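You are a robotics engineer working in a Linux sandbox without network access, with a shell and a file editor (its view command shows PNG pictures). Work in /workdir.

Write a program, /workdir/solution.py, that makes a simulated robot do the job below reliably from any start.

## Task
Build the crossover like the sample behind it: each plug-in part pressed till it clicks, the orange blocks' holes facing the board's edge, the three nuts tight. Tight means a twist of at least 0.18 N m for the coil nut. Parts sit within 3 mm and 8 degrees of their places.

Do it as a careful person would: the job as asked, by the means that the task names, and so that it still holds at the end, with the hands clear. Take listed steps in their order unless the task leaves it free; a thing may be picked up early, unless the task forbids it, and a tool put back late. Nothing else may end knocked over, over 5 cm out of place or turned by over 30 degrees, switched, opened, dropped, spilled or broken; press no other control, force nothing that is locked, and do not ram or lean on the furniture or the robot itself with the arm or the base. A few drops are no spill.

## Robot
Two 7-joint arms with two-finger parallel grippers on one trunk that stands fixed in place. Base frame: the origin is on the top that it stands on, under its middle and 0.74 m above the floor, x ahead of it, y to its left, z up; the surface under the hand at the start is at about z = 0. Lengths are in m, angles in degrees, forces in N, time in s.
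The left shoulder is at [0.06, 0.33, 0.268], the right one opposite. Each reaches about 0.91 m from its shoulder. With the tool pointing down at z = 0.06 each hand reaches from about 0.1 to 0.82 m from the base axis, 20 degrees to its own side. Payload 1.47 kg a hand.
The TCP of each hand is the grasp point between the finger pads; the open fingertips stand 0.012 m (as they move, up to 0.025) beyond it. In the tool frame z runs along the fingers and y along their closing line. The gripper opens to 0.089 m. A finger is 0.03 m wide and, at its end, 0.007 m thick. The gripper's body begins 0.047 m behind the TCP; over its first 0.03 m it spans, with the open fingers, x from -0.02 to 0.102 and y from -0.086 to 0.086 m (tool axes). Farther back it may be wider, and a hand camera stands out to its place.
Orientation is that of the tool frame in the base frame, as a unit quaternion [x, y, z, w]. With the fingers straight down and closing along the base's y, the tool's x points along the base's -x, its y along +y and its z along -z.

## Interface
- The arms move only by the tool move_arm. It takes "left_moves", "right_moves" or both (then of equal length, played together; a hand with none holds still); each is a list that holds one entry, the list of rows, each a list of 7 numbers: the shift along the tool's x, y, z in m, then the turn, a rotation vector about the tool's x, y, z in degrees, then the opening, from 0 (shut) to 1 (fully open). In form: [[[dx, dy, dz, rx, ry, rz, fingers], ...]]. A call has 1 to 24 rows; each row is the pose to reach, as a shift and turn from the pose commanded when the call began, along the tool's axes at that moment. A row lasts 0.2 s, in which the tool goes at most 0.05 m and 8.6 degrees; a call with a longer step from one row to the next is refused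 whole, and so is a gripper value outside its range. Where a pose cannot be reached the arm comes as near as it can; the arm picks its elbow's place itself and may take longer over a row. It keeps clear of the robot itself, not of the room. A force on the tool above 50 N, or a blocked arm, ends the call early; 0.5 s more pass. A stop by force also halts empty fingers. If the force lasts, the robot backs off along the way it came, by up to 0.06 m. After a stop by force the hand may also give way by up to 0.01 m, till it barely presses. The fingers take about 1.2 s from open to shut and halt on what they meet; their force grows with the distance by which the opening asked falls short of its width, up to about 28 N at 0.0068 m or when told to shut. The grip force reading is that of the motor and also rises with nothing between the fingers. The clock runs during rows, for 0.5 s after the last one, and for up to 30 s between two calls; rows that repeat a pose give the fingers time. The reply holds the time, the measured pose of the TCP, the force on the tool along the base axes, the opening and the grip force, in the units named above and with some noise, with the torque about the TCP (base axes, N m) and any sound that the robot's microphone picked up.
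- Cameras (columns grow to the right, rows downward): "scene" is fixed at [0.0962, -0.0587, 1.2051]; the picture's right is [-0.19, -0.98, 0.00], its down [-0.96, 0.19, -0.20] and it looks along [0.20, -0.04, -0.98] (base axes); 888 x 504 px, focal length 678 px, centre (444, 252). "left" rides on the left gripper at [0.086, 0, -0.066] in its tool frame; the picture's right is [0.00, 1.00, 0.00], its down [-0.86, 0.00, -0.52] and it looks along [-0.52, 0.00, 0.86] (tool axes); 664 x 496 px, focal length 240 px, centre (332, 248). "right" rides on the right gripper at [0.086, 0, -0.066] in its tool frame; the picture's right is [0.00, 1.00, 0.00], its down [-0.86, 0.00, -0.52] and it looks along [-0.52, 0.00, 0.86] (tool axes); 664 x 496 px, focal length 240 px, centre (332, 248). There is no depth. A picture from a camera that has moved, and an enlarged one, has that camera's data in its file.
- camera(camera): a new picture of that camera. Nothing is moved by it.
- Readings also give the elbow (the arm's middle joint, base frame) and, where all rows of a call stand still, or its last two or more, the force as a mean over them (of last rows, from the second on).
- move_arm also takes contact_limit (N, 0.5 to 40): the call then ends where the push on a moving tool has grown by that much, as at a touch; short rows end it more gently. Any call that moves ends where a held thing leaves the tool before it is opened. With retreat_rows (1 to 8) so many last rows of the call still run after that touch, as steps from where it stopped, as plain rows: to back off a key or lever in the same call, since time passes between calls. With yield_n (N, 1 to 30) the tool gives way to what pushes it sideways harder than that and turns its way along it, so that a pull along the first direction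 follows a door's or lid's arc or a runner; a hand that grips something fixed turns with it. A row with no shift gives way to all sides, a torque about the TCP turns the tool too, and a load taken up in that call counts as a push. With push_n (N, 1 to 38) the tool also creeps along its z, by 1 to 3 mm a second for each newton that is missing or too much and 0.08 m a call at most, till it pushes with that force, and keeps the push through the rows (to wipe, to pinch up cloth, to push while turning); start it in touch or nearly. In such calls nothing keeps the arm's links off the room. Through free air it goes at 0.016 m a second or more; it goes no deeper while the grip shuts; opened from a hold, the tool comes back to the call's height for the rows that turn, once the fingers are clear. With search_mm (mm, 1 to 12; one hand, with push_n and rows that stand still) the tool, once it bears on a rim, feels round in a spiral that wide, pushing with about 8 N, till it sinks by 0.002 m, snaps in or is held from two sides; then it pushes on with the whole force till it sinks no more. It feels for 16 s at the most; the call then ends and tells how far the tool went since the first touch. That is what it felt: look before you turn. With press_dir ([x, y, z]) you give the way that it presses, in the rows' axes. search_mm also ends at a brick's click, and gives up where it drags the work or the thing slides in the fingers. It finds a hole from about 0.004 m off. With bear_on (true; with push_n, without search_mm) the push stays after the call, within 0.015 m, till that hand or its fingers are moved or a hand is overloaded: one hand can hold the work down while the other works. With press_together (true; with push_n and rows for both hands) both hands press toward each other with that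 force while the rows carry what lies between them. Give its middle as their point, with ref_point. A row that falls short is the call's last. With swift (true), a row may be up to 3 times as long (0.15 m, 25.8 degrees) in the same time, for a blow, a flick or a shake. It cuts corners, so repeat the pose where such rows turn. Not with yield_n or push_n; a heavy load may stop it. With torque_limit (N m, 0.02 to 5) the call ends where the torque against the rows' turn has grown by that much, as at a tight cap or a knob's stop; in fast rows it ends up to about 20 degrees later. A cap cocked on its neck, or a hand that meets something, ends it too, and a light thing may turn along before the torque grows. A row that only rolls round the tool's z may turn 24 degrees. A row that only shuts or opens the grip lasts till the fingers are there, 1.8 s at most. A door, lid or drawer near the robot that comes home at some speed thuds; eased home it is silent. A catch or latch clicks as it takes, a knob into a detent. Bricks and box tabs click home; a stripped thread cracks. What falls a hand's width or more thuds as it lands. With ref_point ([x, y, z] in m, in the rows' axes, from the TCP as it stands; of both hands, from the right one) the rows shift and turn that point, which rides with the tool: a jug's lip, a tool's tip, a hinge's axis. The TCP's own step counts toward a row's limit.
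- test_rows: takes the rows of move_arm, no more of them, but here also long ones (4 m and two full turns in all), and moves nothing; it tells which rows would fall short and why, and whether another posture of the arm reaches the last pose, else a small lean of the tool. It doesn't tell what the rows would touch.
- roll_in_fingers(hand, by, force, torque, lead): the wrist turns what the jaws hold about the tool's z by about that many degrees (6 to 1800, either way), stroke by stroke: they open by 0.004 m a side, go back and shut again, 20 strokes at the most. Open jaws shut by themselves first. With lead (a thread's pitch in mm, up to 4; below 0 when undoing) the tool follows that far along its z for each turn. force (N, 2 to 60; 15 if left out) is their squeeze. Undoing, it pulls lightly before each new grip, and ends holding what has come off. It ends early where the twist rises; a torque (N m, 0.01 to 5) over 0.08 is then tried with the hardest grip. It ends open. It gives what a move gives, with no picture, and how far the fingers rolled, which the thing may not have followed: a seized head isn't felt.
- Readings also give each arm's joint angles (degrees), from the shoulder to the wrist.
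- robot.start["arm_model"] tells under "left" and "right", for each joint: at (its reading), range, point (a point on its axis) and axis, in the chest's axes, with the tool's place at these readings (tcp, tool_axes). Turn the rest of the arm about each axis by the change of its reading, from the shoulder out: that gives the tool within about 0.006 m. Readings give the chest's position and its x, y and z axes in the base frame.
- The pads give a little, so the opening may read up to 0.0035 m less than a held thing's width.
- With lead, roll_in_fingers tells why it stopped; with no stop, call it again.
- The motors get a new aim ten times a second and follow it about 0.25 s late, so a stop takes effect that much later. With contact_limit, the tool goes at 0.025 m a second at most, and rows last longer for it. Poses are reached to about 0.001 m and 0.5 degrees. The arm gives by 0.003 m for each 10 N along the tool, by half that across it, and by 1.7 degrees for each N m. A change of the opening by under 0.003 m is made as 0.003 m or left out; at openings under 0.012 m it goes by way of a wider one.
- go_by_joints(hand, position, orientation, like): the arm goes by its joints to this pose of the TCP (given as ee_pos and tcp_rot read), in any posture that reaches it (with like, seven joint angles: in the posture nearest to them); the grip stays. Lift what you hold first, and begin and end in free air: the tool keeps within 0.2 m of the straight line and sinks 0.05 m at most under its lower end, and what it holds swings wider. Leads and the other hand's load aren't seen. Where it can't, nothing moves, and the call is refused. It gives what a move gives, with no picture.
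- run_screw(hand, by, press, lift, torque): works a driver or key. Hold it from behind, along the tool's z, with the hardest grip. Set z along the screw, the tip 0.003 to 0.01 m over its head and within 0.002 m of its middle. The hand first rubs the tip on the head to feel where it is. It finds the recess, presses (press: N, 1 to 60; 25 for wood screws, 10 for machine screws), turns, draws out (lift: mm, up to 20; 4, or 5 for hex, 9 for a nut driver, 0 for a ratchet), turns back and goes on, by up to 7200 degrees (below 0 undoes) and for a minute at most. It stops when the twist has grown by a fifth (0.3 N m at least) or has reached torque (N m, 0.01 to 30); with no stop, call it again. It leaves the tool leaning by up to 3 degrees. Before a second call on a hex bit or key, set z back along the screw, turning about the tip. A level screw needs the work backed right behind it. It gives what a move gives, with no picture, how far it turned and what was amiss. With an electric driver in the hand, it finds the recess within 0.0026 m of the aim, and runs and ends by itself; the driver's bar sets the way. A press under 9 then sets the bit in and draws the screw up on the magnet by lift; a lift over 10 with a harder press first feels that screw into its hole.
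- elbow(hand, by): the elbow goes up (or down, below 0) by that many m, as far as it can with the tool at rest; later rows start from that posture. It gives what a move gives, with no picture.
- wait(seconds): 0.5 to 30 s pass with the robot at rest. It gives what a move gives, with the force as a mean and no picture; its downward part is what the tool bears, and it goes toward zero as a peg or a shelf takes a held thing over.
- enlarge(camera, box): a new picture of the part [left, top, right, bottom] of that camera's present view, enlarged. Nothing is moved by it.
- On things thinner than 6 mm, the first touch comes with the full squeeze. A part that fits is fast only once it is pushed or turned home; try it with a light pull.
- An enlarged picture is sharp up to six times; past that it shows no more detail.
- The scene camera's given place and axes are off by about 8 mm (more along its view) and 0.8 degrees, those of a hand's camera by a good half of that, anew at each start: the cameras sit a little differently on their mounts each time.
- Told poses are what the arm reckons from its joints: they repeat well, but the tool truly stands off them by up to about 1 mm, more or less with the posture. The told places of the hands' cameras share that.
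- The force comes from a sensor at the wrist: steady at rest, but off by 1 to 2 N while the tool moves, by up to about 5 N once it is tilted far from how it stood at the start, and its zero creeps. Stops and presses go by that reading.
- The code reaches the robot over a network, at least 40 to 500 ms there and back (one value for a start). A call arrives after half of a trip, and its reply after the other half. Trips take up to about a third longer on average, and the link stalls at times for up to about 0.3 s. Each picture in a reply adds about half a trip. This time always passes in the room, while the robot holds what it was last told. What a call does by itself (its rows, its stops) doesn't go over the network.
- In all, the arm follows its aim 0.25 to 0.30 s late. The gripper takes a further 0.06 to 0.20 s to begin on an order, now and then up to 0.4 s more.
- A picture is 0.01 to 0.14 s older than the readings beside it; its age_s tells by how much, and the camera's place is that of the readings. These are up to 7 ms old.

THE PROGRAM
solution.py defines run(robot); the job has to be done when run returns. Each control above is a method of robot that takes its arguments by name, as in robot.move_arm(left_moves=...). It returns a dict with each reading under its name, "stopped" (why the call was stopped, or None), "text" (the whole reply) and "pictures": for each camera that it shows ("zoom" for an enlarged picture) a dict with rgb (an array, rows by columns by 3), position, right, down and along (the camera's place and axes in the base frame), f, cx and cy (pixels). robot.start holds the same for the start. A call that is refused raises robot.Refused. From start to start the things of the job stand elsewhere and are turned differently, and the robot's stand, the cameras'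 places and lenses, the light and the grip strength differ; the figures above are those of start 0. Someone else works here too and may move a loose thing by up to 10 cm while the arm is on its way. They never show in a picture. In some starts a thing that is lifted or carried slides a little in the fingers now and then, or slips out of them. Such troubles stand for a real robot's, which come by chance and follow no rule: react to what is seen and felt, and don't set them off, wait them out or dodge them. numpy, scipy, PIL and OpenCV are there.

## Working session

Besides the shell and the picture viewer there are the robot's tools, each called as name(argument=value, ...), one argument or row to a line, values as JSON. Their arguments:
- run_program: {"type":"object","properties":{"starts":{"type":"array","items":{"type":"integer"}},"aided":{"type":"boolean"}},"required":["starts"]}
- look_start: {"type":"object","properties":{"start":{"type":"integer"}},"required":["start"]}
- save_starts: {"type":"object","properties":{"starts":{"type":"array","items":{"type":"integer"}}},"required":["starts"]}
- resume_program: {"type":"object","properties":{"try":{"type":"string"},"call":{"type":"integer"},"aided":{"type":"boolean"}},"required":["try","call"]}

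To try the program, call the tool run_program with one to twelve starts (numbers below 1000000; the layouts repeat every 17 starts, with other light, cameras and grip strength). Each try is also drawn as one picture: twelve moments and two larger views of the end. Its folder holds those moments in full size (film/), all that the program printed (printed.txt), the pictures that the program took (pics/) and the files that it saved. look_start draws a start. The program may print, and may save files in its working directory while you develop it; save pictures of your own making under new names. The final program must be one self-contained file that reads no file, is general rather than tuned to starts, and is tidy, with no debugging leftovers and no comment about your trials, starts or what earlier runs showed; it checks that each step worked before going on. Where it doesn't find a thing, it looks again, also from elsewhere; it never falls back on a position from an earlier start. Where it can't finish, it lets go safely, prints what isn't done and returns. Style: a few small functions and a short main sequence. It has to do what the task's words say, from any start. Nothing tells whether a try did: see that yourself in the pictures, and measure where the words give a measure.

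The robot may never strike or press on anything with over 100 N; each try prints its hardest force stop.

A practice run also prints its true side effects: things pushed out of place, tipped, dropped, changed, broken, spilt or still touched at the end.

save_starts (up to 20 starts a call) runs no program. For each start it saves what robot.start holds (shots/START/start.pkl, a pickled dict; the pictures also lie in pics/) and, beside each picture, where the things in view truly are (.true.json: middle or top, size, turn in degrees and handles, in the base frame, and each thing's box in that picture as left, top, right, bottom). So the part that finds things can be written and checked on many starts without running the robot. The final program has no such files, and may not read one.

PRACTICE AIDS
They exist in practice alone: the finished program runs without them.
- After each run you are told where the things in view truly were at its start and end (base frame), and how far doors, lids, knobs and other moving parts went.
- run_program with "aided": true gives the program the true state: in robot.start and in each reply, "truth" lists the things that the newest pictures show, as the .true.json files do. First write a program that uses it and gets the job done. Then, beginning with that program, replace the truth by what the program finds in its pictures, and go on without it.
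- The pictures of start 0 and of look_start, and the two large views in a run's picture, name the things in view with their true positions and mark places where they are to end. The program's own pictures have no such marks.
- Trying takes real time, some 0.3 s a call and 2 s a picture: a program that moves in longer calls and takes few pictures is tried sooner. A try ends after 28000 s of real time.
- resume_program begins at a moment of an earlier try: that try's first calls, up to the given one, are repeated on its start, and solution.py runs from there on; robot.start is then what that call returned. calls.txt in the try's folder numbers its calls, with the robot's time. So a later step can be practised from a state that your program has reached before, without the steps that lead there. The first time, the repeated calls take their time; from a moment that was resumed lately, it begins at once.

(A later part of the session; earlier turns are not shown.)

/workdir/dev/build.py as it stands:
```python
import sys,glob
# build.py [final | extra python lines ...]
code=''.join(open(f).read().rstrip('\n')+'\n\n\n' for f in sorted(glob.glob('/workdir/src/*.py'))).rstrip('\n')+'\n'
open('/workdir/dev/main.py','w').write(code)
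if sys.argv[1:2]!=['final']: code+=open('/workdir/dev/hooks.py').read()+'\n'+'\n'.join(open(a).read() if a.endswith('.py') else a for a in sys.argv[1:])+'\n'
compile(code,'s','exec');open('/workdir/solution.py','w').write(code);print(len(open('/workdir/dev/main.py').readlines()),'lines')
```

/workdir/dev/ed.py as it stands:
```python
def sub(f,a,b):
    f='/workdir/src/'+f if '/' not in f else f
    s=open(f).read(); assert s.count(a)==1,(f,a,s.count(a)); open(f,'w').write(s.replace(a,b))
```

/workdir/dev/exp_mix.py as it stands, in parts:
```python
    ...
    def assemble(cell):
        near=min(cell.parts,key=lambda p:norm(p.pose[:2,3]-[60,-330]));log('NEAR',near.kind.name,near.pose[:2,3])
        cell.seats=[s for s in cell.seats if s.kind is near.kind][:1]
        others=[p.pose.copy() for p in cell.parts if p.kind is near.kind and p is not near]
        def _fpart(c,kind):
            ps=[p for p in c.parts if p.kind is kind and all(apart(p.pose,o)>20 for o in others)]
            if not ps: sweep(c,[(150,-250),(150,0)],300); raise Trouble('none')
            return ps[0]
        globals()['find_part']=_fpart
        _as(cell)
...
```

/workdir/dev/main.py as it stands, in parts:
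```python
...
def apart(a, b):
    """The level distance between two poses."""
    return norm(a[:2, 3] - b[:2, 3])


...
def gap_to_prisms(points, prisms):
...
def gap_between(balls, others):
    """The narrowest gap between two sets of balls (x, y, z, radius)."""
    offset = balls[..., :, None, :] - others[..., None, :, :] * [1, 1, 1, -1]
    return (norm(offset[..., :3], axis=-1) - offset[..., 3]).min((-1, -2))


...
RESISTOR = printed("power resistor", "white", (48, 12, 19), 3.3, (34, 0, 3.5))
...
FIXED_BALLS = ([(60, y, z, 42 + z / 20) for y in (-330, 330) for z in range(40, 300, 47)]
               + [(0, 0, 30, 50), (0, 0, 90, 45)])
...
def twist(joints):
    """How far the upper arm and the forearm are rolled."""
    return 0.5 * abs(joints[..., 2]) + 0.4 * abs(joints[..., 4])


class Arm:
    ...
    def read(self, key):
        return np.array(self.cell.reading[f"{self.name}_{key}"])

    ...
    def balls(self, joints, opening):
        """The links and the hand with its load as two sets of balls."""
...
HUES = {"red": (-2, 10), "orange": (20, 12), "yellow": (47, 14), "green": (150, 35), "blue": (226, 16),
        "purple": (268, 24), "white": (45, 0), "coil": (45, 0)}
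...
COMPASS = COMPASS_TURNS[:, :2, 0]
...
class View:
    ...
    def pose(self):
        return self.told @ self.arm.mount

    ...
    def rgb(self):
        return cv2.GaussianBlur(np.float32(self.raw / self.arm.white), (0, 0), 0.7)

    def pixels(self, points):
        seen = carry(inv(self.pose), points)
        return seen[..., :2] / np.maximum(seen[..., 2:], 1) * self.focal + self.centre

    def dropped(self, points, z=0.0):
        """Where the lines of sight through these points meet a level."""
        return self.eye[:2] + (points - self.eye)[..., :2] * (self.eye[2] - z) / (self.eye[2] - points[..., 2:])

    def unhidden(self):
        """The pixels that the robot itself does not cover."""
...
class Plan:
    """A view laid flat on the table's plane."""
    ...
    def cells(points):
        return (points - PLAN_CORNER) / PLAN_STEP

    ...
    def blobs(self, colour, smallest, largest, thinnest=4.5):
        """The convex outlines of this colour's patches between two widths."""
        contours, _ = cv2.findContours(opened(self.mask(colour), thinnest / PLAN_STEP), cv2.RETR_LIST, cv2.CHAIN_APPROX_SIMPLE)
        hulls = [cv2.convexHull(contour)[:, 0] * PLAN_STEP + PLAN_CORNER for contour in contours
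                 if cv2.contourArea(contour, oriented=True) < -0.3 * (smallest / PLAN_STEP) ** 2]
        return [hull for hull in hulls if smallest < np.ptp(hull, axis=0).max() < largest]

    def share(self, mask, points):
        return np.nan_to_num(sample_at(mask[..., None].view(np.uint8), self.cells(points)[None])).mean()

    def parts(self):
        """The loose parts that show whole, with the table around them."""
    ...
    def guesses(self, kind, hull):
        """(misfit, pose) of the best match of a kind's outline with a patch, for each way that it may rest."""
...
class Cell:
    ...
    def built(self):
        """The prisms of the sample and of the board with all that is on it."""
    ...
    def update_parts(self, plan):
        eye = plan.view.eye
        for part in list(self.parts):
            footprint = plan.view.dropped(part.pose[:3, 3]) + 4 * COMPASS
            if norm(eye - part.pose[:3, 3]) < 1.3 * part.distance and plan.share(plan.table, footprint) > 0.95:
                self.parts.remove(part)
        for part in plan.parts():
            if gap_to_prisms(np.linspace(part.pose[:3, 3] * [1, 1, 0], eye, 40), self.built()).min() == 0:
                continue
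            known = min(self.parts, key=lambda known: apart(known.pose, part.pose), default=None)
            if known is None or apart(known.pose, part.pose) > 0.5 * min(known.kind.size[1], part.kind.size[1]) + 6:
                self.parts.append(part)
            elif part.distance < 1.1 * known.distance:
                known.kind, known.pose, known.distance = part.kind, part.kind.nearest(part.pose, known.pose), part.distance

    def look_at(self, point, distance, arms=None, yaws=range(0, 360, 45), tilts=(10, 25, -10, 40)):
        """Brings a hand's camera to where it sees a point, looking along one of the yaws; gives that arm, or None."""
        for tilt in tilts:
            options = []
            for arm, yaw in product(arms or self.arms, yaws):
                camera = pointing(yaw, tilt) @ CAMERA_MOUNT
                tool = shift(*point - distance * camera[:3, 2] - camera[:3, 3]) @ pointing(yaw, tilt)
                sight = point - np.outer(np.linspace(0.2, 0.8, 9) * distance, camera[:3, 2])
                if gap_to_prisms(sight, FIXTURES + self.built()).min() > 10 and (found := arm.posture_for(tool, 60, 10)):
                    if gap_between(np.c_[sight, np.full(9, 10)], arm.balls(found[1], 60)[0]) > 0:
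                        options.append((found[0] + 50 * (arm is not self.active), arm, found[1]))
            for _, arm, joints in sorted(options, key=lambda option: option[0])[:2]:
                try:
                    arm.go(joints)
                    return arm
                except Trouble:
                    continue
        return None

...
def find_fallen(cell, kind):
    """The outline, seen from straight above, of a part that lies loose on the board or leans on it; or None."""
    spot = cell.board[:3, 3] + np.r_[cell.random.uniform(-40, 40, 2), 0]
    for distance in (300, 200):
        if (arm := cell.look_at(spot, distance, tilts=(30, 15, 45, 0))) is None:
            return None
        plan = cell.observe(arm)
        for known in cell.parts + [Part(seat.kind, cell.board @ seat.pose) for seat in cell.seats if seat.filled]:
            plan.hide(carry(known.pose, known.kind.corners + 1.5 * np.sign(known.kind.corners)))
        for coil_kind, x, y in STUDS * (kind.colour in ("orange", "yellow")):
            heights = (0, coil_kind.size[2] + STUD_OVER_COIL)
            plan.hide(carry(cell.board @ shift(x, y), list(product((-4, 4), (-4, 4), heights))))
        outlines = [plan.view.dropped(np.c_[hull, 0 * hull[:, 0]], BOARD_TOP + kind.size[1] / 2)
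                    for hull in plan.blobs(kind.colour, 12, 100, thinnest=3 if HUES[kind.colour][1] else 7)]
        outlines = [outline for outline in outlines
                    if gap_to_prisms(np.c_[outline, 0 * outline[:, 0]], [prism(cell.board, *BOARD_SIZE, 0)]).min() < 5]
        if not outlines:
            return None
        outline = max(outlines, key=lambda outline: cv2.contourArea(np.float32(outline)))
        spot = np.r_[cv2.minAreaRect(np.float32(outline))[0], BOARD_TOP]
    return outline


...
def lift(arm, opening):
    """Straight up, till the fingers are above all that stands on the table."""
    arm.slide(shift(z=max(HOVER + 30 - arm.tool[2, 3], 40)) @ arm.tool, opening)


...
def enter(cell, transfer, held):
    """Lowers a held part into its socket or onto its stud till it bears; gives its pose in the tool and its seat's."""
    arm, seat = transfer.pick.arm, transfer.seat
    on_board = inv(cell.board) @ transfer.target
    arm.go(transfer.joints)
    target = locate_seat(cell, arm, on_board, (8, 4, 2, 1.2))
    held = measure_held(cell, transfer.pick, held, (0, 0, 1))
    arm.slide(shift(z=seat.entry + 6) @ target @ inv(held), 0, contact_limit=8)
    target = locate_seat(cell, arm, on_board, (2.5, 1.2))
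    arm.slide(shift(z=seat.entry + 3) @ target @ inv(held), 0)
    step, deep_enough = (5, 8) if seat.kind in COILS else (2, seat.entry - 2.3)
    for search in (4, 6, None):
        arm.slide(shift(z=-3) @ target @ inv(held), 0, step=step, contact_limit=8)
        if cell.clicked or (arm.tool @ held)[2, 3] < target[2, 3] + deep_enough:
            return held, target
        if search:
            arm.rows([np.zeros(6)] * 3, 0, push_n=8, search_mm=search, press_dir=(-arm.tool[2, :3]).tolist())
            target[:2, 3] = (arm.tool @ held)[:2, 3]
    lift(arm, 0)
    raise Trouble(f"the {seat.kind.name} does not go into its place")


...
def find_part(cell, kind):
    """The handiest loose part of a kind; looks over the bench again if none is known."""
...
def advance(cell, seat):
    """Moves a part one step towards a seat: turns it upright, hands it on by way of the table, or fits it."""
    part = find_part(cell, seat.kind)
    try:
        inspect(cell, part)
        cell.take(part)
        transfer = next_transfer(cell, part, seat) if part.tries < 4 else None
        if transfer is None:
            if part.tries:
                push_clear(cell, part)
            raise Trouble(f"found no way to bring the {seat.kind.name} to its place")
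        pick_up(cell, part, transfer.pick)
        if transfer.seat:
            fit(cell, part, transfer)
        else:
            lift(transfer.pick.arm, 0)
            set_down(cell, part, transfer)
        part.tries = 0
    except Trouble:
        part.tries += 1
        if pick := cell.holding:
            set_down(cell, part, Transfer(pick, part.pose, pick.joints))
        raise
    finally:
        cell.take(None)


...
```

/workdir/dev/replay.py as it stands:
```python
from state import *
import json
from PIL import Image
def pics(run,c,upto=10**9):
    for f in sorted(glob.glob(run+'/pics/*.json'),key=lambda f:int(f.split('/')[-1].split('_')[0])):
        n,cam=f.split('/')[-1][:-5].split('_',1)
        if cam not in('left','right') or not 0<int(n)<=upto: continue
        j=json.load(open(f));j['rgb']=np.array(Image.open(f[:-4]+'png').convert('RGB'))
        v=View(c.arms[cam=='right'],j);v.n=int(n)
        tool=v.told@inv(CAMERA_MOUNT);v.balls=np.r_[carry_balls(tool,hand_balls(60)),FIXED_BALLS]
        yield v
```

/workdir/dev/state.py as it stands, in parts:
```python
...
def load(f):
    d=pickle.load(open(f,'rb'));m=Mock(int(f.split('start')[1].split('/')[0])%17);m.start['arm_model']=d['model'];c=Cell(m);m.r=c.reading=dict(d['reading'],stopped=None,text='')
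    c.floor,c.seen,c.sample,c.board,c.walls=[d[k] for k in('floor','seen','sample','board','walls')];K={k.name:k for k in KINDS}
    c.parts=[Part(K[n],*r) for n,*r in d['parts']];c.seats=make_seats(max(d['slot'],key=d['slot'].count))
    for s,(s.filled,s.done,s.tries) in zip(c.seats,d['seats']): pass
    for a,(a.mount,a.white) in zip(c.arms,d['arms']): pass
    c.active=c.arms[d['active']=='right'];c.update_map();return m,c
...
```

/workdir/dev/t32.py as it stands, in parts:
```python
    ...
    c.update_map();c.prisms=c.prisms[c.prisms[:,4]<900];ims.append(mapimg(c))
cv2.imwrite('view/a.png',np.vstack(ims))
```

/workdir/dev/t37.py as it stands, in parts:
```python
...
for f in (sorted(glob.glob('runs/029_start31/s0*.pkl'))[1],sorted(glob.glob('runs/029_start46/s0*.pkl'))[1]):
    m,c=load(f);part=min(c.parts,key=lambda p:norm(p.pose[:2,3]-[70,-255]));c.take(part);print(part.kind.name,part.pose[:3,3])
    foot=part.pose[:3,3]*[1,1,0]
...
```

```bash
cd /workdir/dev && python - <<'EOF'
from ed import sub
sub('e_cell.py','''        for tilt in tilts:
            options = []
''','''        for most_twist, tilt in product((50, np.inf), tilts):
            options = []
''')
sub('e_cell.py','''                    if gap_between(np.c_[sight, np.full(9, 10)], arm.balls(found[1], 60)[0]) > 0:
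''','''                    if twist(found[1]) < most_twist and gap_between(np.c_[sight, np.full(9, 10)], arm.balls(found[1], 60)[0]) > 0:
''')
sub('e_cell.py','''            if gap_to_prisms(np.linspace(part.pose[:3, 3] * [1, 1, 0], eye, 40), self.built()).min() == 0:
                continue
''','''            sight = np.linspace(part.pose[:3, 3] * [1, 1, 0], eye, 40)
            if gap_to_prisms(sight, self.built()).min() == 0 or gap_between(np.c_[sight[:1], 10], np.array(FIXED_BALLS)) < 15:
                continue
''')
sub('e_cell.py','thinnest=3 if HUES','thinnest=1 if HUES')
sub('g_job.py','''    lift(arm, 0)
    cell.clicked = False
''','''    lift(arm, 0)
''')
sub('g_job.py','''    part = find_part(cell, seat.kind)
    try:
''','''    part, cell.clicked = find_part(cell, seat.kind), False
    try:
''')
sub('g_job.py','''        part.tries += 1
        if pick''','''        part.tries += 1
        seat.filled = seat.done = cell.clicked  # a part that slips out over its socket may snap in
        if pick''')
sub('exp_mix.py' if 0 else '/workdir/dev/exp_mix.py',"others=[p.pose.copy() for p in cell.parts if p.kind is near.kind and p is not near]","others=[p.pose.copy() for p in cell.parts if p.kind is near.kind and apart(p.pose,near.pose)>70]")
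sub('/workdir/dev/exp_mix.py',"key=lambda p:norm(p.pose[:2,3]-[60,-330]))","key=lambda p:norm(p.pose[:2,3]-[70,-255]))")
EOF
cd .. && python dev/build.py dev/exp_mix.py && python - <<'EOF'
import numpy as np
exec(open('/workdir/dev/main.py').read())
for r in (50,55,60,65,70): print(r,gap_between(np.array([[60,-330+r,0,10.]]),np.array(FIXED_BALLS)))
EOF
```

```text
1548 lines
50 10.031242374328485
55 14.007352543677214
60 18.111025509279784
65 22.321687612368734
70 26.62257748298549
```

```bash
cd /workdir/dev && python - <<'EOF'
from ed import sub
sub('e_cell.py','''            if gap_to_prisms(sight, self.built()).min() == 0 or gap_between(np.c_[sight[:1], 10], np.array(FIXED_BALLS)) < 15:
''','''            on_a_base = any(norm(part.pose[:2, 3] - arm.shoulder[:2]) < 58 for arm in self.arms)
            if on_a_base or gap_to_prisms(sight, self.built()).min() == 0:
''')
EOF
cd .. && python dev/build.py dev/exp_mix.py
```

```text
1549 lines
```

run_program(
  starts=[14,31,48,65,29,46,63,28],
  aided=true,
)

```text
start 14: the program ran to its end; ended at 202 s after 124 calls; force stops 0; side effects: none; picture: runs/030_start14/film.png
truly, at the start (base frame, m): crossover board middle [0.247, -0.051, 0.026], turned -89.0 degrees; large coil middle [0.395, 0.363, 0.016], turned -160.0 degrees; medium coil middle [0.157, 0.161, 0.014], turned 45.0 degrees; small coil middle [0.411, 0.053, 0.011], turned 54.0 degrees; coil nut middle [0.378, 0.134, 0.009], turned -158.0 degrees; coil nut middle [0.36, 0.215, 0.009], turned -70.0 degrees; coil nut middle [0.444, 0.167, 0.009], turned -83.0 degrees; round capacitor middle [0.403, -0.109, 0.013], turned -16.0 degrees; round capacitor middle [0.196, -0.34, 0.013], turned 102.0 degrees; film capacitor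 middle [0.302, -0.519, 0.009], turned -30.0 degrees; film capacitor middle [0.324, -0.434, 0.007], turned 32.0 degrees; power resistor middle [0.077, -0.259, 0.006], turned 7.0 degrees; power resistor middle [0.068, -0.08, 0.006], turned -140.0 degrees; terminal block middle [0.107, -0.143, 0.008], turned 148.0 degrees; terminal block middle [0.242, -0.343, 0.011], turned -94.0 degrees; terminal block middle [0.322, -0.297, 0.011], turned -33.0 degrees
truly, at the end (base frame, m): crossover board middle [0.247, -0.051, 0.026], turned -89.0 degrees; large coil middle [0.395, 0.363, 0.016], turned -160.0 degrees; medium coil middle [0.157, 0.161, 0.014], turned 45.0 degrees; small coil middle [0.411, 0.053, 0.011], turned 54.0 degrees; coil nut middle [0.378, 0.134, 0.009], turned -158.0 degrees; coil nut middle [0.36, 0.215, 0.009], turned -70.0 degrees; coil nut middle [0.444, 0.167, 0.009], turned -83.0 degrees; round capacitor middle [0.403, -0.109, 0.013], turned -16.0 degrees; round capacitor middle [0.196, -0.34, 0.013], turned 102.0 degrees; film capacitor middle [0.302, -0.519, 0.009], turned -30.0 degrees; film capacitor middle [0.324, -0.434, 0.007], turned 32.0 degrees; power resistor middle [0.077, -0.259, 0.006], turned 7.0 degrees; power resistor middle [0.068, -0.08, 0.006], turned -140.0 degrees; terminal block middle [0.175, 0.07, 0.021], turned -89.0 degrees; terminal block middle [0.242, -0.343, 0.011], turned -94.0 degrees; terminal block middle [0.322, -0.297, 0.011], turned -33.0 degrees

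start 31: the program ran to its end; ended at 376 s after 213 calls; force stops 0; side effects: none; picture: runs/030_start31/film.png
truly, at the start (base frame, m): crossover board middle [0.247, -0.051, 0.026], turned -89.0 degrees; large coil middle [0.395, 0.362, 0.016], turned -160.0 degrees; medium coil middle [0.157, 0.161, 0.014], turned 45.0 degrees; small coil middle [0.411, 0.053, 0.011], turned 54.0 degrees; coil nut middle [0.378, 0.134, 0.009], turned -158.0 degrees; coil nut middle [0.36, 0.215, 0.009], turned -70.0 degrees; coil nut middle [0.444, 0.167, 0.009], turned -83.0 degrees; round capacitor middle [0.403, -0.109, 0.013], turned -16.0 degrees; round capacitor middle [0.196, -0.34, 0.013], turned 102.0 degrees; film capacitor middle [0.302, -0.519, 0.009], turned -30.0 degrees; film capacitor middle [0.324, -0.434, 0.007], turned 32.0 degrees; power resistor middle [0.068, -0.08, 0.006], turned -140.0 degrees; terminal block middle [0.107, -0.143, 0.008], turned 148.0 degrees; terminal block middle [0.242, -0.343, 0.011], turned -94.0 degrees; terminal block middle [0.322, -0.297, 0.011], turned -33.0 degrees; level link middle [0.078, -0.421, 0.007], turned -40.0 degrees
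truly, at the end (base frame, m): crossover board middle [0.246, -0.05, 0.026], turned -89.0 degrees; large coil middle [0.395, 0.362, 0.016], turned -160.0 degrees; medium coil middle [0.157, 0.161, 0.014], turned 45.0 degrees; small coil middle [0.411, 0.053, 0.011], turned 54.0 degrees; coil nut middle [0.378, 0.134, 0.009], turned -158.0 degrees; coil nut middle [0.36, 0.215, 0.009], turned -70.0 degrees; coil nut middle [0.444, 0.167, 0.009], turned -83.0 degrees; round capacitor middle [0.403, -0.109, 0.013], turned -16.0 degrees; round capacitor middle [0.196, -0.34, 0.013], turned 102.0 degrees; film capacitor middle [0.302, -0.519, 0.009], turned -30.0 degrees; film capacitor middle [0.324, -0.434, 0.007], turned 32.0 degrees; power resistor middle [0.026, -0.237, 0.006], turned 67.0 degrees; power resistor middle [0.258, -0.162, 0.019], turned -90.0 degrees; terminal block middle [0.107, -0.143, 0.008], turned 148.0 degrees; terminal block middle [0.242, -0.343, 0.011], turned -94.0 degrees; terminal block middle [0.322, -0.297, 0.011], turned -33.0 degrees

start 48: the program ran to its end; ended at 573 s after 344 calls; force stops 0; side effects: none; picture: runs/030_start48/film.png
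truly, at the start (base frame, m): crossover board middle [0.247, -0.051, 0.026], turned -89.0 degrees; large coil middle [0.395, 0.363, 0.016], turned -160.0 degrees; medium coil middle [0.157, 0.161, 0.014], turned 45.0 degrees; small coil middle [0.411, 0.053, 0.011], turned 54.0 degrees; coil nut middle [0.378, 0.134, 0.009], turned -158.0 degrees; coil nut middle [0.36, 0.215, 0.009], turned -70.0 degrees; coil nut middle [0.444, 0.167, 0.009], turned -83.0 degrees; round capacitor middle [0.403, -0.109, 0.013], turned -16.0 degrees; round capacitor middle [0.196, -0.34, 0.013], turned 102.0 degrees; film capacitor middle [0.302, -0.519, 0.009], turned -30.0 degrees; film capacitor middle [0.324, -0.434, 0.007], turned 32.0 degrees; power resistor middle [0.068, -0.08, 0.006], turned -140.0 degrees; terminal block middle [0.107, -0.143, 0.008], turned 148.0 degrees; terminal block middle [0.242, -0.343, 0.011], turned -94.0 degrees; terminal block middle [0.322, -0.297, 0.011], turned -33.0 degrees; level link middle [0.078, -0.421, 0.007], turned -40.0 degrees
truly, at the end (base frame, m): crossover board middle [0.246, -0.05, 0.026], turned -89.0 degrees; large coil middle [0.395, 0.363, 0.016], turned -160.0 degrees; medium coil middle [0.157, 0.161, 0.014], turned 45.0 degrees; small coil middle [0.411, 0.053, 0.011], turned 54.0 degrees; coil nut middle [0.378, 0.134, 0.009], turned -158.0 degrees; coil nut middle [0.36, 0.215, 0.009], turned -70.0 degrees; coil nut middle [0.444, 0.167, 0.009], turned -83.0 degrees; round capacitor middle [0.403, -0.109, 0.013], turned -16.0 degrees; round capacitor middle [0.196, -0.34, 0.013], turned 102.0 degrees; film capacitor middle [0.302, -0.519, 0.009], turned -30.0 degrees; film capacitor middle [0.324, -0.434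, 0.007], turned 32.0 degrees; power resistor middle [0.257, -0.162, 0.019], turned 91.0 degrees; power resistor middle [0.068, -0.08, 0.006], turned -140.0 degrees; terminal block middle [0.107, -0.143, 0.008], turned 148.0 degrees; terminal block middle [0.242, -0.343, 0.011], turned -94.0 degrees; terminal block middle [0.322, -0.297, 0.011], turned -33.0 degrees

start 65: the program ran to its end; ended at 336 s after 221 calls; force stops 0; side effects: none; picture: runs/030_start65/film.png
truly, at the start (base frame, m): crossover board middle [0.247, -0.051, 0.026], turned -89.0 degrees; large coil middle [0.395, 0.363, 0.016], turned -160.0 degrees; medium coil middle [0.157, 0.161, 0.014], turned 45.0 degrees; small coil middle [0.411, 0.053, 0.011], turned 54.0 degrees; coil nut middle [0.378, 0.134, 0.009], turned -158.0 degrees; coil nut middle [0.36, 0.215, 0.009], turned -70.0 degrees; coil nut middle [0.444, 0.167, 0.009], turned -83.0 degrees; round capacitor middle [0.403, -0.109, 0.013], turned -16.0 degrees; round capacitor middle [0.196, -0.34, 0.013], turned 102.0 degrees; film capacitor middle [0.302, -0.519, 0.009], turned -30.0 degrees; film capacitor middle [0.324, -0.434, 0.007], turned 32.0 degrees; power resistor middle [0.077, -0.259, 0.006], turned 7.0 degrees; power resistor middle [0.068, -0.08, 0.006], turned -140.0 degrees; terminal block middle [0.107, -0.143, 0.008], turned 148.0 degrees; terminal block middle [0.242, -0.343, 0.011], turned -94.0 degrees; terminal block middle [0.322, -0.297, 0.011], turned -33.0 degrees
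truly, at the end (base frame, m): crossover board middle [0.247, -0.051, 0.026], turned -89.0 degrees; large coil middle [0.395, 0.363, 0.016], turned -160.0 degrees; medium coil middle [0.157, 0.161, 0.014], turned 45.0 degrees; small coil middle [0.411, 0.053, 0.011], turned 54.0 degrees; coil nut middle [0.378, 0.134, 0.009], turned -158.0 degrees; coil nut middle [0.36, 0.215, 0.009], turned -70.0 degrees; coil nut middle [0.444, 0.167, 0.009], turned -83.0 degrees; round capacitor middle [0.403, -0.109, 0.013], turned -16.0 degrees; round capacitor middle [0.196, -0.34, 0.013], turned 102.0 degrees; film capacitor middle [0.302, -0.519, 0.009], turned -30.0 degrees; film capacitor middle [0.324, -0.434, 0.007], turned 32.0 degrees; power resistor middle [0.027, -0.237, 0.006], turned 66.0 degrees; power resistor middle [0.068, -0.08, 0.006], turned -140.0 degrees; terminal block middle [0.107, -0.143, 0.008], turned 148.0 degrees; terminal block middle [0.242, -0.343, 0.011], turned -94.0 degrees; terminal block middle [0.322, -0.297, 0.011], turned -33.0 degrees
Not done: the power resistor

start 29: the program ran to its end; ended at 862 s after 490 calls; force stops 0; side effects: none; picture: runs/030_start29/film.png
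truly, at the start (base frame, m): crossover board middle [0.264, 0.021, 0.026], turned -86.0 degrees; large coil middle [0.188, 0.406, 0.016], turned -76.0 degrees; medium coil middle [0.615, 0.226, 0.014], turned -176.0 degrees; small coil middle [0.369, 0.271, 0.011], turned 74.0 degrees; coil nut middle [0.306, 0.298, 0.009], turned -125.0 degrees; coil nut middle [0.465, 0.226, 0.009], turned -75.0 degrees; coil nut middle [0.426, 0.39, 0.009], turned -34.0 degrees; round capacitor middle [0.193, -0.211, 0.013], turned 44.0 degrees; round capacitor middle [0.279, -0.449, 0.013], turned -53.0 degrees; film capacitor middle [0.416, -0.174, 0.009], turned -159.0 degrees; film capacitor middle [0.062, -0.248, 0.007], turned -31.0 degrees; power resistor middle [0.377, -0.339, 0.006], turned -139.0 degrees; power resistor middle [0.22, 0.221, 0.006], turned 149.0 degrees; terminal block middle [0.342, -0.169, 0.008], turned 119.0 degrees; terminal block middle [0.32, -0.223, 0.011], turned -120.0 degrees; terminal block middle [0.269, -0.337, 0.008], turned -50.0 degrees
truly, at the end (base frame, m): crossover board middle [0.264, 0.021, 0.026], turned -86.0 degrees; large coil middle [0.188, 0.406, 0.016], turned -76.0 degrees; medium coil middle [0.615, 0.226, 0.014], turned -176.0 degrees; small coil middle [0.369, 0.271, 0.011], turned 74.0 degrees; coil nut middle [0.306, 0.298, 0.009], turned -125.0 degrees; coil nut middle [0.465, 0.226, 0.009], turned -75.0 degrees; coil nut middle [0.426, 0.39, 0.009], turned -34.0 degrees; round capacitor middle [0.193, -0.211, 0.013], turned 44.0 degrees; round capacitor middle [0.279, -0.449, 0.013], turned -53.0 degrees; film capacitor middle [0.416, -0.174, 0.009], turned -159.0 degrees; film capacitor middle [0.256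, -0.025, 0.022], turned -86.0 degrees; power resistor middle [0.377, -0.339, 0.006], turned -139.0 degrees; power resistor middle [0.22, 0.221, 0.006], turned 149.0 degrees; terminal block middle [0.342, -0.169, 0.008], turned 119.0 degrees; terminal block middle [0.32, -0.223, 0.011], turned -120.0 degrees; terminal block middle [0.269, -0.337, 0.008], turned -50.0 degrees

start 46: the program ran to its end; ended at 434 s after 240 calls; force stops 0; side effects: none; picture: runs/030_start46/film.png
truly, at the start (base frame, m): crossover board middle [0.264, 0.021, 0.026], turned -86.0 degrees; large coil middle [0.188, 0.406, 0.016], turned -76.0 degrees; medium coil middle [0.615, 0.226, 0.014], turned -176.0 degrees; small coil middle [0.369, 0.271, 0.011], turned 74.0 degrees; coil nut middle [0.306, 0.298, 0.009], turned -125.0 degrees; coil nut middle [0.465, 0.226, 0.009], turned -75.0 degrees; coil nut middle [0.426, 0.39, 0.009], turned -34.0 degrees; round capacitor middle [0.193, -0.211, 0.013], turned 44.0 degrees; round capacitor middle [0.279, -0.449, 0.013], turned -53.0 degrees; film capacitor middle [0.416, -0.174, 0.009], turned -159.0 degrees; film capacitor middle [0.062, -0.248, 0.007], turned -31.0 degrees; power resistor middle [0.377, -0.339, 0.006], turned -139.0 degrees; power resistor middle [0.22, 0.221, 0.006], turned 149.0 degrees; terminal block middle [0.342, -0.169, 0.008], turned 119.0 degrees; terminal block middle [0.32, -0.223, 0.011], turned -120.0 degrees; terminal block middle [0.269, -0.337, 0.008], turned -50.0 degrees
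truly, at the end (base frame, m): crossover board middle [0.264, 0.021, 0.026], turned -86.0 degrees; large coil middle [0.188, 0.406, 0.016], turned -76.0 degrees; medium coil middle [0.615, 0.226, 0.014], turned -176.0 degrees; small coil middle [0.369, 0.271, 0.011], turned 74.0 degrees; coil nut middle [0.306, 0.298, 0.009], turned -125.0 degrees; coil nut middle [0.465, 0.226, 0.009], turned -75.0 degrees; coil nut middle [0.426, 0.39, 0.009], turned -34.0 degrees; round capacitor middle [0.186, -0.293, 0.013], turned 4.0 degrees; round capacitor middle [0.279, -0.449, 0.013], turned -53.0 degrees; film capacitor middle [0.416, -0.174, 0.009], turned -159.0 degrees; film capacitor middle [0.256, -0.025, 0.022], turned 94.0 degrees; power resistor middle [0.377, -0.339, 0.006], turned -139.0 degrees; power resistor middle [0.22, 0.221, 0.006], turned 149.0 degrees; terminal block middle [0.342, -0.169, 0.008], turned 119.0 degrees; terminal block middle [0.32, -0.223, 0.011], turned -120.0 degrees; terminal block middle [0.269, -0.337, 0.008], turned -50.0 degrees

start 63: the program ran to its end; ended at 695 s after 446 calls; force stops 0; side effects: none; picture: runs/030_start63/film.png
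truly, at the start (base frame, m): crossover board middle [0.264, 0.021, 0.026], turned -86.0 degrees; large coil middle [0.188, 0.406, 0.016], turned -76.0 degrees; medium coil middle [0.615, 0.226, 0.014], turned -176.0 degrees; small coil middle [0.368, 0.272, 0.011], turned 74.0 degrees; coil nut middle [0.305, 0.298, 0.009], turned -125.0 degrees; coil nut middle [0.465, 0.226, 0.009], turned -75.0 degrees; coil nut middle [0.426, 0.39, 0.009], turned -34.0 degrees; round capacitor middle [0.193, -0.211, 0.013], turned 44.0 degrees; round capacitor middle [0.279, -0.449, 0.013], turned -53.0 degrees; film capacitor middle [0.416, -0.174, 0.009], turned -159.0 degrees; film capacitor middle [0.062, -0.248, 0.007], turned -31.0 degrees; power resistor middle [0.377, -0.339, 0.006], turned -139.0 degrees; power resistor middle [0.22, 0.221, 0.006], turned 149.0 degrees; terminal block middle [0.342, -0.169, 0.008], turned 119.0 degrees; terminal block middle [0.32, -0.222, 0.011], turned -120.0 degrees; terminal block middle [0.269, -0.337, 0.008], turned -50.0 degrees
truly, at the end (base frame, m): crossover board middle [0.264, 0.021, 0.026], turned -86.0 degrees; large coil middle [0.188, 0.406, 0.016], turned -76.0 degrees; medium coil middle [0.615, 0.226, 0.014], turned -176.0 degrees; small coil middle [0.368, 0.272, 0.011], turned 74.0 degrees; coil nut middle [0.305, 0.298, 0.009], turned -125.0 degrees; coil nut middle [0.465, 0.226, 0.009], turned -75.0 degrees; coil nut middle [0.426, 0.39, 0.009], turned -34.0 degrees; round capacitor middle [0.193, -0.211, 0.013], turned 44.0 degrees; round capacitor middle [0.279, -0.449, 0.013], turned -53.0 degrees; film capacitor middle [0.416, -0.174, 0.009], turned -159.0 degrees; film capacitor middle [0.256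, -0.025, 0.022], turned 96.0 degrees; power resistor middle [0.377, -0.339, 0.006], turned -139.0 degrees; power resistor middle [0.22, 0.221, 0.006], turned 149.0 degrees; terminal block middle [0.342, -0.169, 0.008], turned 119.0 degrees; terminal block middle [0.32, -0.222, 0.011], turned -120.0 degrees; terminal block middle [0.269, -0.337, 0.008], turned -50.0 degrees

start 28: the program ran to its end; ended at 524 s after 336 calls; force stops 0; side effects: none; picture: runs/030_start28/film.png
truly, at the start (base frame, m): crossover board middle [0.26, -0.271, 0.026], turned -101.0 degrees; large coil middle [0.187, 0.077, 0.016], turned -79.0 degrees; medium coil middle [0.244, -0.028, 0.014], turned -161.0 degrees; small coil middle [0.514, -0.071, 0.011], turned -62.0 degrees; coil nut middle [0.414, -0.13, 0.009], turned -179.0 degrees; coil nut middle [0.477, -0.011, 0.009], turned -65.0 degrees; coil nut middle [0.557, 0.052, 0.009], turned -62.0 degrees; round capacitor middle [0.564, -0.631, 0.013], turned -33.0 degrees; round capacitor middle [0.397, -0.63, 0.013], turned 20.0 degrees; film capacitor middle [0.519, -0.516, 0.009], turned 145.0 degrees; film capacitor middle [0.384, -0.502, 0.007], turned -109.0 degrees; power resistor middle [0.494, -0.71, 0.006], turned 129.0 degrees; power resistor middle [0.118, -0.055, 0.006], turned -104.0 degrees; terminal block middle [0.343, -0.485, 0.011], turned -98.0 degrees; terminal block middle [0.418, -0.551, 0.011], turned -144.0 degrees; terminal block middle [0.145, -0.602, 0.008], turned 174.0 degrees
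truly, at the end (base frame, m): crossover board middle [0.26, -0.271, 0.026], turned -101.0 degrees; large coil middle [0.187, 0.077, 0.016], turned -79.0 degrees; medium coil middle [0.244, -0.028, 0.014], turned -161.0 degrees; small coil middle [0.514, -0.071, 0.011], turned -62.0 degrees; coil nut middle [0.414, -0.13, 0.009], turned -179.0 degrees; coil nut middle [0.477, -0.011, 0.009], turned -65.0 degrees; coil nut middle [0.557, 0.052, 0.009], turned -62.0 degrees; round capacitor middle [0.564, -0.631, 0.013], turned -33.0 degrees; round capacitor middle [0.271, -0.149, 0.031], turned 168.0 degrees; film capacitor middle [0.519, -0.516, 0.009], turned 145.0 degrees; film capacitor middle [0.384, -0.502, 0.007], turned -109.0 degrees; power resistor middle [0.494, -0.71, 0.006], turned 129.0 degrees; power resistor middle [0.118, -0.055, 0.006], turned -104.0 degrees; terminal block middle [0.343, -0.485, 0.011], turned -98.0 degrees; terminal block middle [0.418, -0.551, 0.011], turned -144.0 degrees; terminal block middle [0.145, -0.602, 0.008], turned 174.0 degrees
```

```bash
cd /workdir && for s in 65 29 63; do echo "#### $s"; grep  "NEAR\|PUSHED\|TROUBLE\|FITTED\|SLIP\|inspected\| plan \|move_arm.* 10 " runs/030_start$s/log.txt | sed 's/array//g; s/\[(.*//' | cut -c1-150 | head -20; grep -c REFUSED runs/030_start$s/log.txt; done; grep survey runs/030_start14/log.txt | cut -c1-330
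```

```text
#### 65
[69 118s 115r] NEAR power resistor [  78.5 -258.8]
[74 125s 125r] inspected [  78.3 -257.6    6. ] x7.2 top[ 0.1 -1.   0. ] flips 1 
[74 125s 125r] plan none 0.1s
[74 125s 125r] TROUBLE found no way to bring the power resistor to its place
[79 131s 133r] inspected [  78.2 -257.8    6. ] x7.1 top[ 0.1 -1.  -0. ] flips 1 
[79 131s 133r] plan none 0.1s
[84 149s 143r]   PUSHED [  78.2 -257.8    6. ] 
[84 149s 143r] TROUBLE found no way to bring the power resistor to its place
[111 188s 172r] TROUBLE none
[122 203s 185r] TROUBLE none
[135 219s 198r] TROUBLE none
[145 233s 208r] TROUBLE none
[157 247s 218r] TROUBLE none
[170 265s 230r] TROUBLE none
[183 281s 243r] TROUBLE none
[194 297s 254r] TROUBLE none
[207 315s 266r] TROUBLE none
[220 332s 283r] TROUBLE none
0
#### 29
[71 144s 125r] NEAR red film capacitor [  59.6 -247. ]
[84 167s 142r] TROUBLE the arm refused every way
[98 189s 158r] inspected [  59.8 -247.     7. ] x-30.2 top[-0.5 -0.9 -0. ] flips 1 
[98 189s 158r] plan none 0.0s
[98 189s 158r] TROUBLE found no way to bring the red film capacitor to its place
[106 201s 169r] inspected [  60.1 -247.     7. ] x-30.2 top[-0.5 -0.9 -0. ] flips 1 
[106 201s 169r] plan none 0.0s
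[111 220s 181r]   PUSHED [  60.1 -247.     7. ] 
[111 220s 181r] TROUBLE found no way to bring the red film capacitor to its place
[130 250s 202r] TROUBLE none
[147 280s 221r] inspected [  -3.7 -223.2    7. ] x-1.0 top[-0. -1.  0.] flips 1 
[147 280s 222r] plan 0.6s right SHIFT tilt 60 w 25/41 to [440. -60.] q [-107.   55.  -84.  154.   21.   85.  126.] [ 81.  28. -22. 120. -52.  68. 141.
[162 306s 243r] TROUBLE found no free way for the arm
[174 330s 259r] inspected [  -5.2 -222.2    7. ] x-1.2 top[-0. -1.  0.] flips 1 
[174 330s 261r] plan 1.3s left SHIFT tilt 60 w 25/41 to [ 480. -260.] q [-136.   50.   26.   85.   34.   79. -129.] [ -76.   49.   12.   83.   72.   4
[174 330s 266r] TROUBLE found no free way for the arm
[179 342s 276r] inspected [  -5.1 -222.4    7. ] x-1.1 top[-0. -1.  0.] flips 1 
[179 342s 278r] plan 1.8s right SHIFT tilt 60 w 25/41 to [ 360. -280.] q [-109.   56.  -83.  151.   22.   86.  126.] [ -60.   35.   48.  120.    9.   
[190 364s 296r] TROUBLE found no free way for the arm
[202 388s 312r] inspected [  -5.9 -221.8    7. ] x-1.4 top[-0. -1.  0.] flips 1 
31
#### 63
[72 129s 120r] NEAR red film capacitor [  61.3 -249.3]
[86 150s 137r] TROUBLE the arm refused every way
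[98 165s 149r] inspected [  61.4 -249.3    7. ] x-31.0 top[-0.5 -0.9 -0. ] flips 1 
[98 165s 150r] plan none 0.1s
[98 165s 150r] TROUBLE found no way to bring the red film capacitor to its place
[115 189s 163r] TROUBLE the arm refused every way
[130 207s 177r] inspected [  61.9 -249.3    7. ] x-30.9 top[-0.5 -0.9 -0. ] flips 1 
[130 207s 177r] plan none 0.0s
[139 229s 191r]   PUSHED [  61.9 -249.3    7. ] 
[139 229s 191r] TROUBLE found no way to bring the red film capacitor to its place
[160 258s 211r] TROUBLE none
[187 300s 239r] inspected [   0.9 -223.3    7. ] x-7.5 top[-0.1 -1.  -0. ] flips 1 
[187 300s 241r] plan 0.7s right SHIFT tilt 60 w 25/41 to [440. -80.] q [-112.   60.  -84.  153.   25.   89.  123.] [ 90.  31. -34. 119. -43.  66. 138.
[197 319s 257r] TROUBLE found no free way for the arm
[209 342s 275r] inspected [   0.9 -223.9    7. ] x-7.7 top[-0.1 -1.  -0. ] flips 1 
[209 342s 277r] plan 1.0s left SHIFT tilt 60 w 25/41 to [ 480. -260.] q [-139.   46.   28.   93.   39.   72. -129.] [ -70.   46.    7.   88.   83.   4
[224 372s 300r] TROUBLE found no free way for the arm
[243 405s 318r] inspected [   0.5 -224.     7. ] x-7.7 top[-0.1 -1.  -0. ] flips 1 
[243 405s 320r] plan 1.4s right SHIFT tilt 60 w 25/41 to [440. -80.] q [-113.   70.  -83.  149.   30.   94.  117.] [ 70.  28. -11. 117. -51.  75. 144.
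[253 425s 335r] TROUBLE found no free way for the arm
29
[64 103s 100r] survey 15 coi(360,207) coi(382,134) coi(441,164) lar(394,362) lev(81,-421) med(158,168) pow(71,-81) red(324,-435) rou(196,-339) rou(402,-112) sma(412,49) ter(108,-140) ter(240,-343) ter(320,-297) yel(303,-520) [42, 42, 42, 42] walls [670.  561.7 869.7]
```

```bash
cd /workdir && cat > dev/t38.py <<'EOF'
from replay import *
tiles=[]
for run,P,lo,hi in (('030_start14',(77,-259,6),0,80),('030_start65',(27,-237,6),110,200),('029_start14',(77,-259,6),90,200)):
    m,c=load(sorted(glob.glob(f'runs/{run}/s0*.pkl'))[0]);P=np.array(P,float);print(run)
    for v in pics('runs/'+run,c,hi):
        if v.n<lo: continue
        px=v.pixels(P[None])[0]
        if not(20<px[0]<640 and 20<px[1]<420) or not v.unhidden()[int(px[1]),int(px[0])]: continue
        pl=Plan(v);spot=v.dropped(P)
        if not pl.seen[tuple(np.int32(pl.cells(spot))[::-1])]: continue
        hs=[h for h in pl.blobs('white',12,130) if norm(h.mean(0)-spot)<30];o=''
        for h in hs:
            ring=h[(h@COMPASS.T).argmax(0)]+6*COMPASS
            o+=f" size{np.ptp(h,axis=0)} grey{pl.share(pl.grey,ring):.2f} seen{pl.share(pl.seen,ring):.2f} mis{min(x for x,_ in pl.guesses(RESISTOR,h)):.1f}"
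        print(' ',v.n,'d%.0f'%norm(v.eye-P),'lim%.1f'%(1+norm(v.eye-P)/300),o,any(norm(p.pose[:2,3]-P[:2])<20 for p in pl.parts()))
        x,y=np.int32(pl.cells(spot));a=np.clip(pl.rgb[y-40:y+40,x-40:x+40]*170,0,255).astype(np.uint8)[...,::-1].copy();b=a.copy()
        b[pl.pale[y-40:y+40,x-40:x+40]]=(0,0,255);b[~pl.seen[y-40:y+40,x-40:x+40]]//=3
        t=cv2.resize(np.vstack([a,b]),None,fx=1.6,fy=1.6);cv2.putText(t,str(v.n),(2,12),0,.45,(0,255,255));tiles.append(t)
tiles=tiles[:30];tiles+=[tiles[0]*0]*(-len(tiles)%10)
cv2.imwrite('view/a.png',np.vstack([np.hstack(tiles[i:i+10]) for i in range(0,len(tiles),10)]))
EOF
python dev/t38.py 2>&1 | head -40
```

```text
030_start14
  7 d517 lim2.7  size[48.  28.5] grey1.00 seen1.00 mis1.9 True
  18 d377 lim2.3  size[57. 27.] grey1.00 seen1.00 mis2.2 True
  33 d546 lim2.8  size[48.  40.5] grey1.00 seen1.00 mis2.0 True
  49 d511 lim2.7  size[49.5 28.5] grey1.00 seen1.00 mis1.8 True
  53 d311 lim2.0  size[36.  40.5] grey0.62 seen0.62 mis4.7 False
  61 d381 lim2.3  size[60. 36.] grey1.00 seen1.00 mis2.1 True
  65 d386 lim2.3  size[60.  88.5] grey0.88 seen0.88 mis9.5 False
  68 d373 lim2.2  size[48.  25.5] grey1.00 seen1.00 mis1.0 True
  72 d434 lim2.4  size[19.5 22.5] grey1.00 seen1.00 mis9.7 False
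  76 d550 lim2.8  size[55.5 24. ] grey0.61 seen0.61 mis3.0 False
  79 d454 lim2.5  size[54.  34.5] grey1.00 seen1.00 mis3.1 False
030_start65
  119 d306 lim2.0  size[36.  55.5] grey1.00 seen1.00 mis2.7 False
  130 d369 lim2.2  size[39. 48.] grey1.00 seen1.00 mis3.0 False
  136 d441 lim2.5  size[30.  46.5] grey0.58 seen0.58 mis6.7 False
  142 d368 lim2.2  size[37.5 49.5] grey1.00 seen1.00 mis3.3 False
  148 d442 lim2.5  size[30.  46.5] grey0.61 seen0.61 mis6.6 False
  155 d368 lim2.2  size[37.5 48. ] grey1.00 seen1.00 mis3.4 False
  163 d441 lim2.5  size[31.5 48. ] grey0.58 seen0.58 mis6.0 False
  168 d368 lim2.2  size[37.5 48. ] grey1.00 seen1.00 mis3.1 False
  174 d441 lim2.5  size[31.5 48. ] grey0.61 seen0.61 mis5.8 False
  180 d368 lim2.2  size[40.5 48. ] grey1.00 seen1.00 mis2.8 False
  187 d441 lim2.5  size[28.5 46.5] grey0.58 seen0.58 mis7.1 False
  193 d368 lim2.2  size[39.  49.5] grey1.00 seen1.00 mis3.0 False
029_start14
  97 d342 lim2.1  size[55.5 19.5] grey1.00 seen1.00 mis2.3 False
  108 d341 lim2.1  size[52.5 19.5] grey1.00 seen1.00 mis3.2 False
  123 d341 lim2.1  size[54. 21.] grey1.00 seen1.00 mis2.3 False
  137 d342 lim2.1  size[54.  19.5] grey1.00 seen1.00 mis2.9 False
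  151 d342 lim2.1  size[54. 21.] grey1.00 seen1.00 mis2.8 False
  166 d341 lim2.1  size[54.  19.5] grey1.00 seen1.00 mis2.5 False
  180 d341 lim2.1  size[55.5 21. ] grey1.00 seen1.00 mis1.6 True
  199 d341 lim2.1  size[52.5 19.5] grey1.00 seen1.00 mis3.3 False
```

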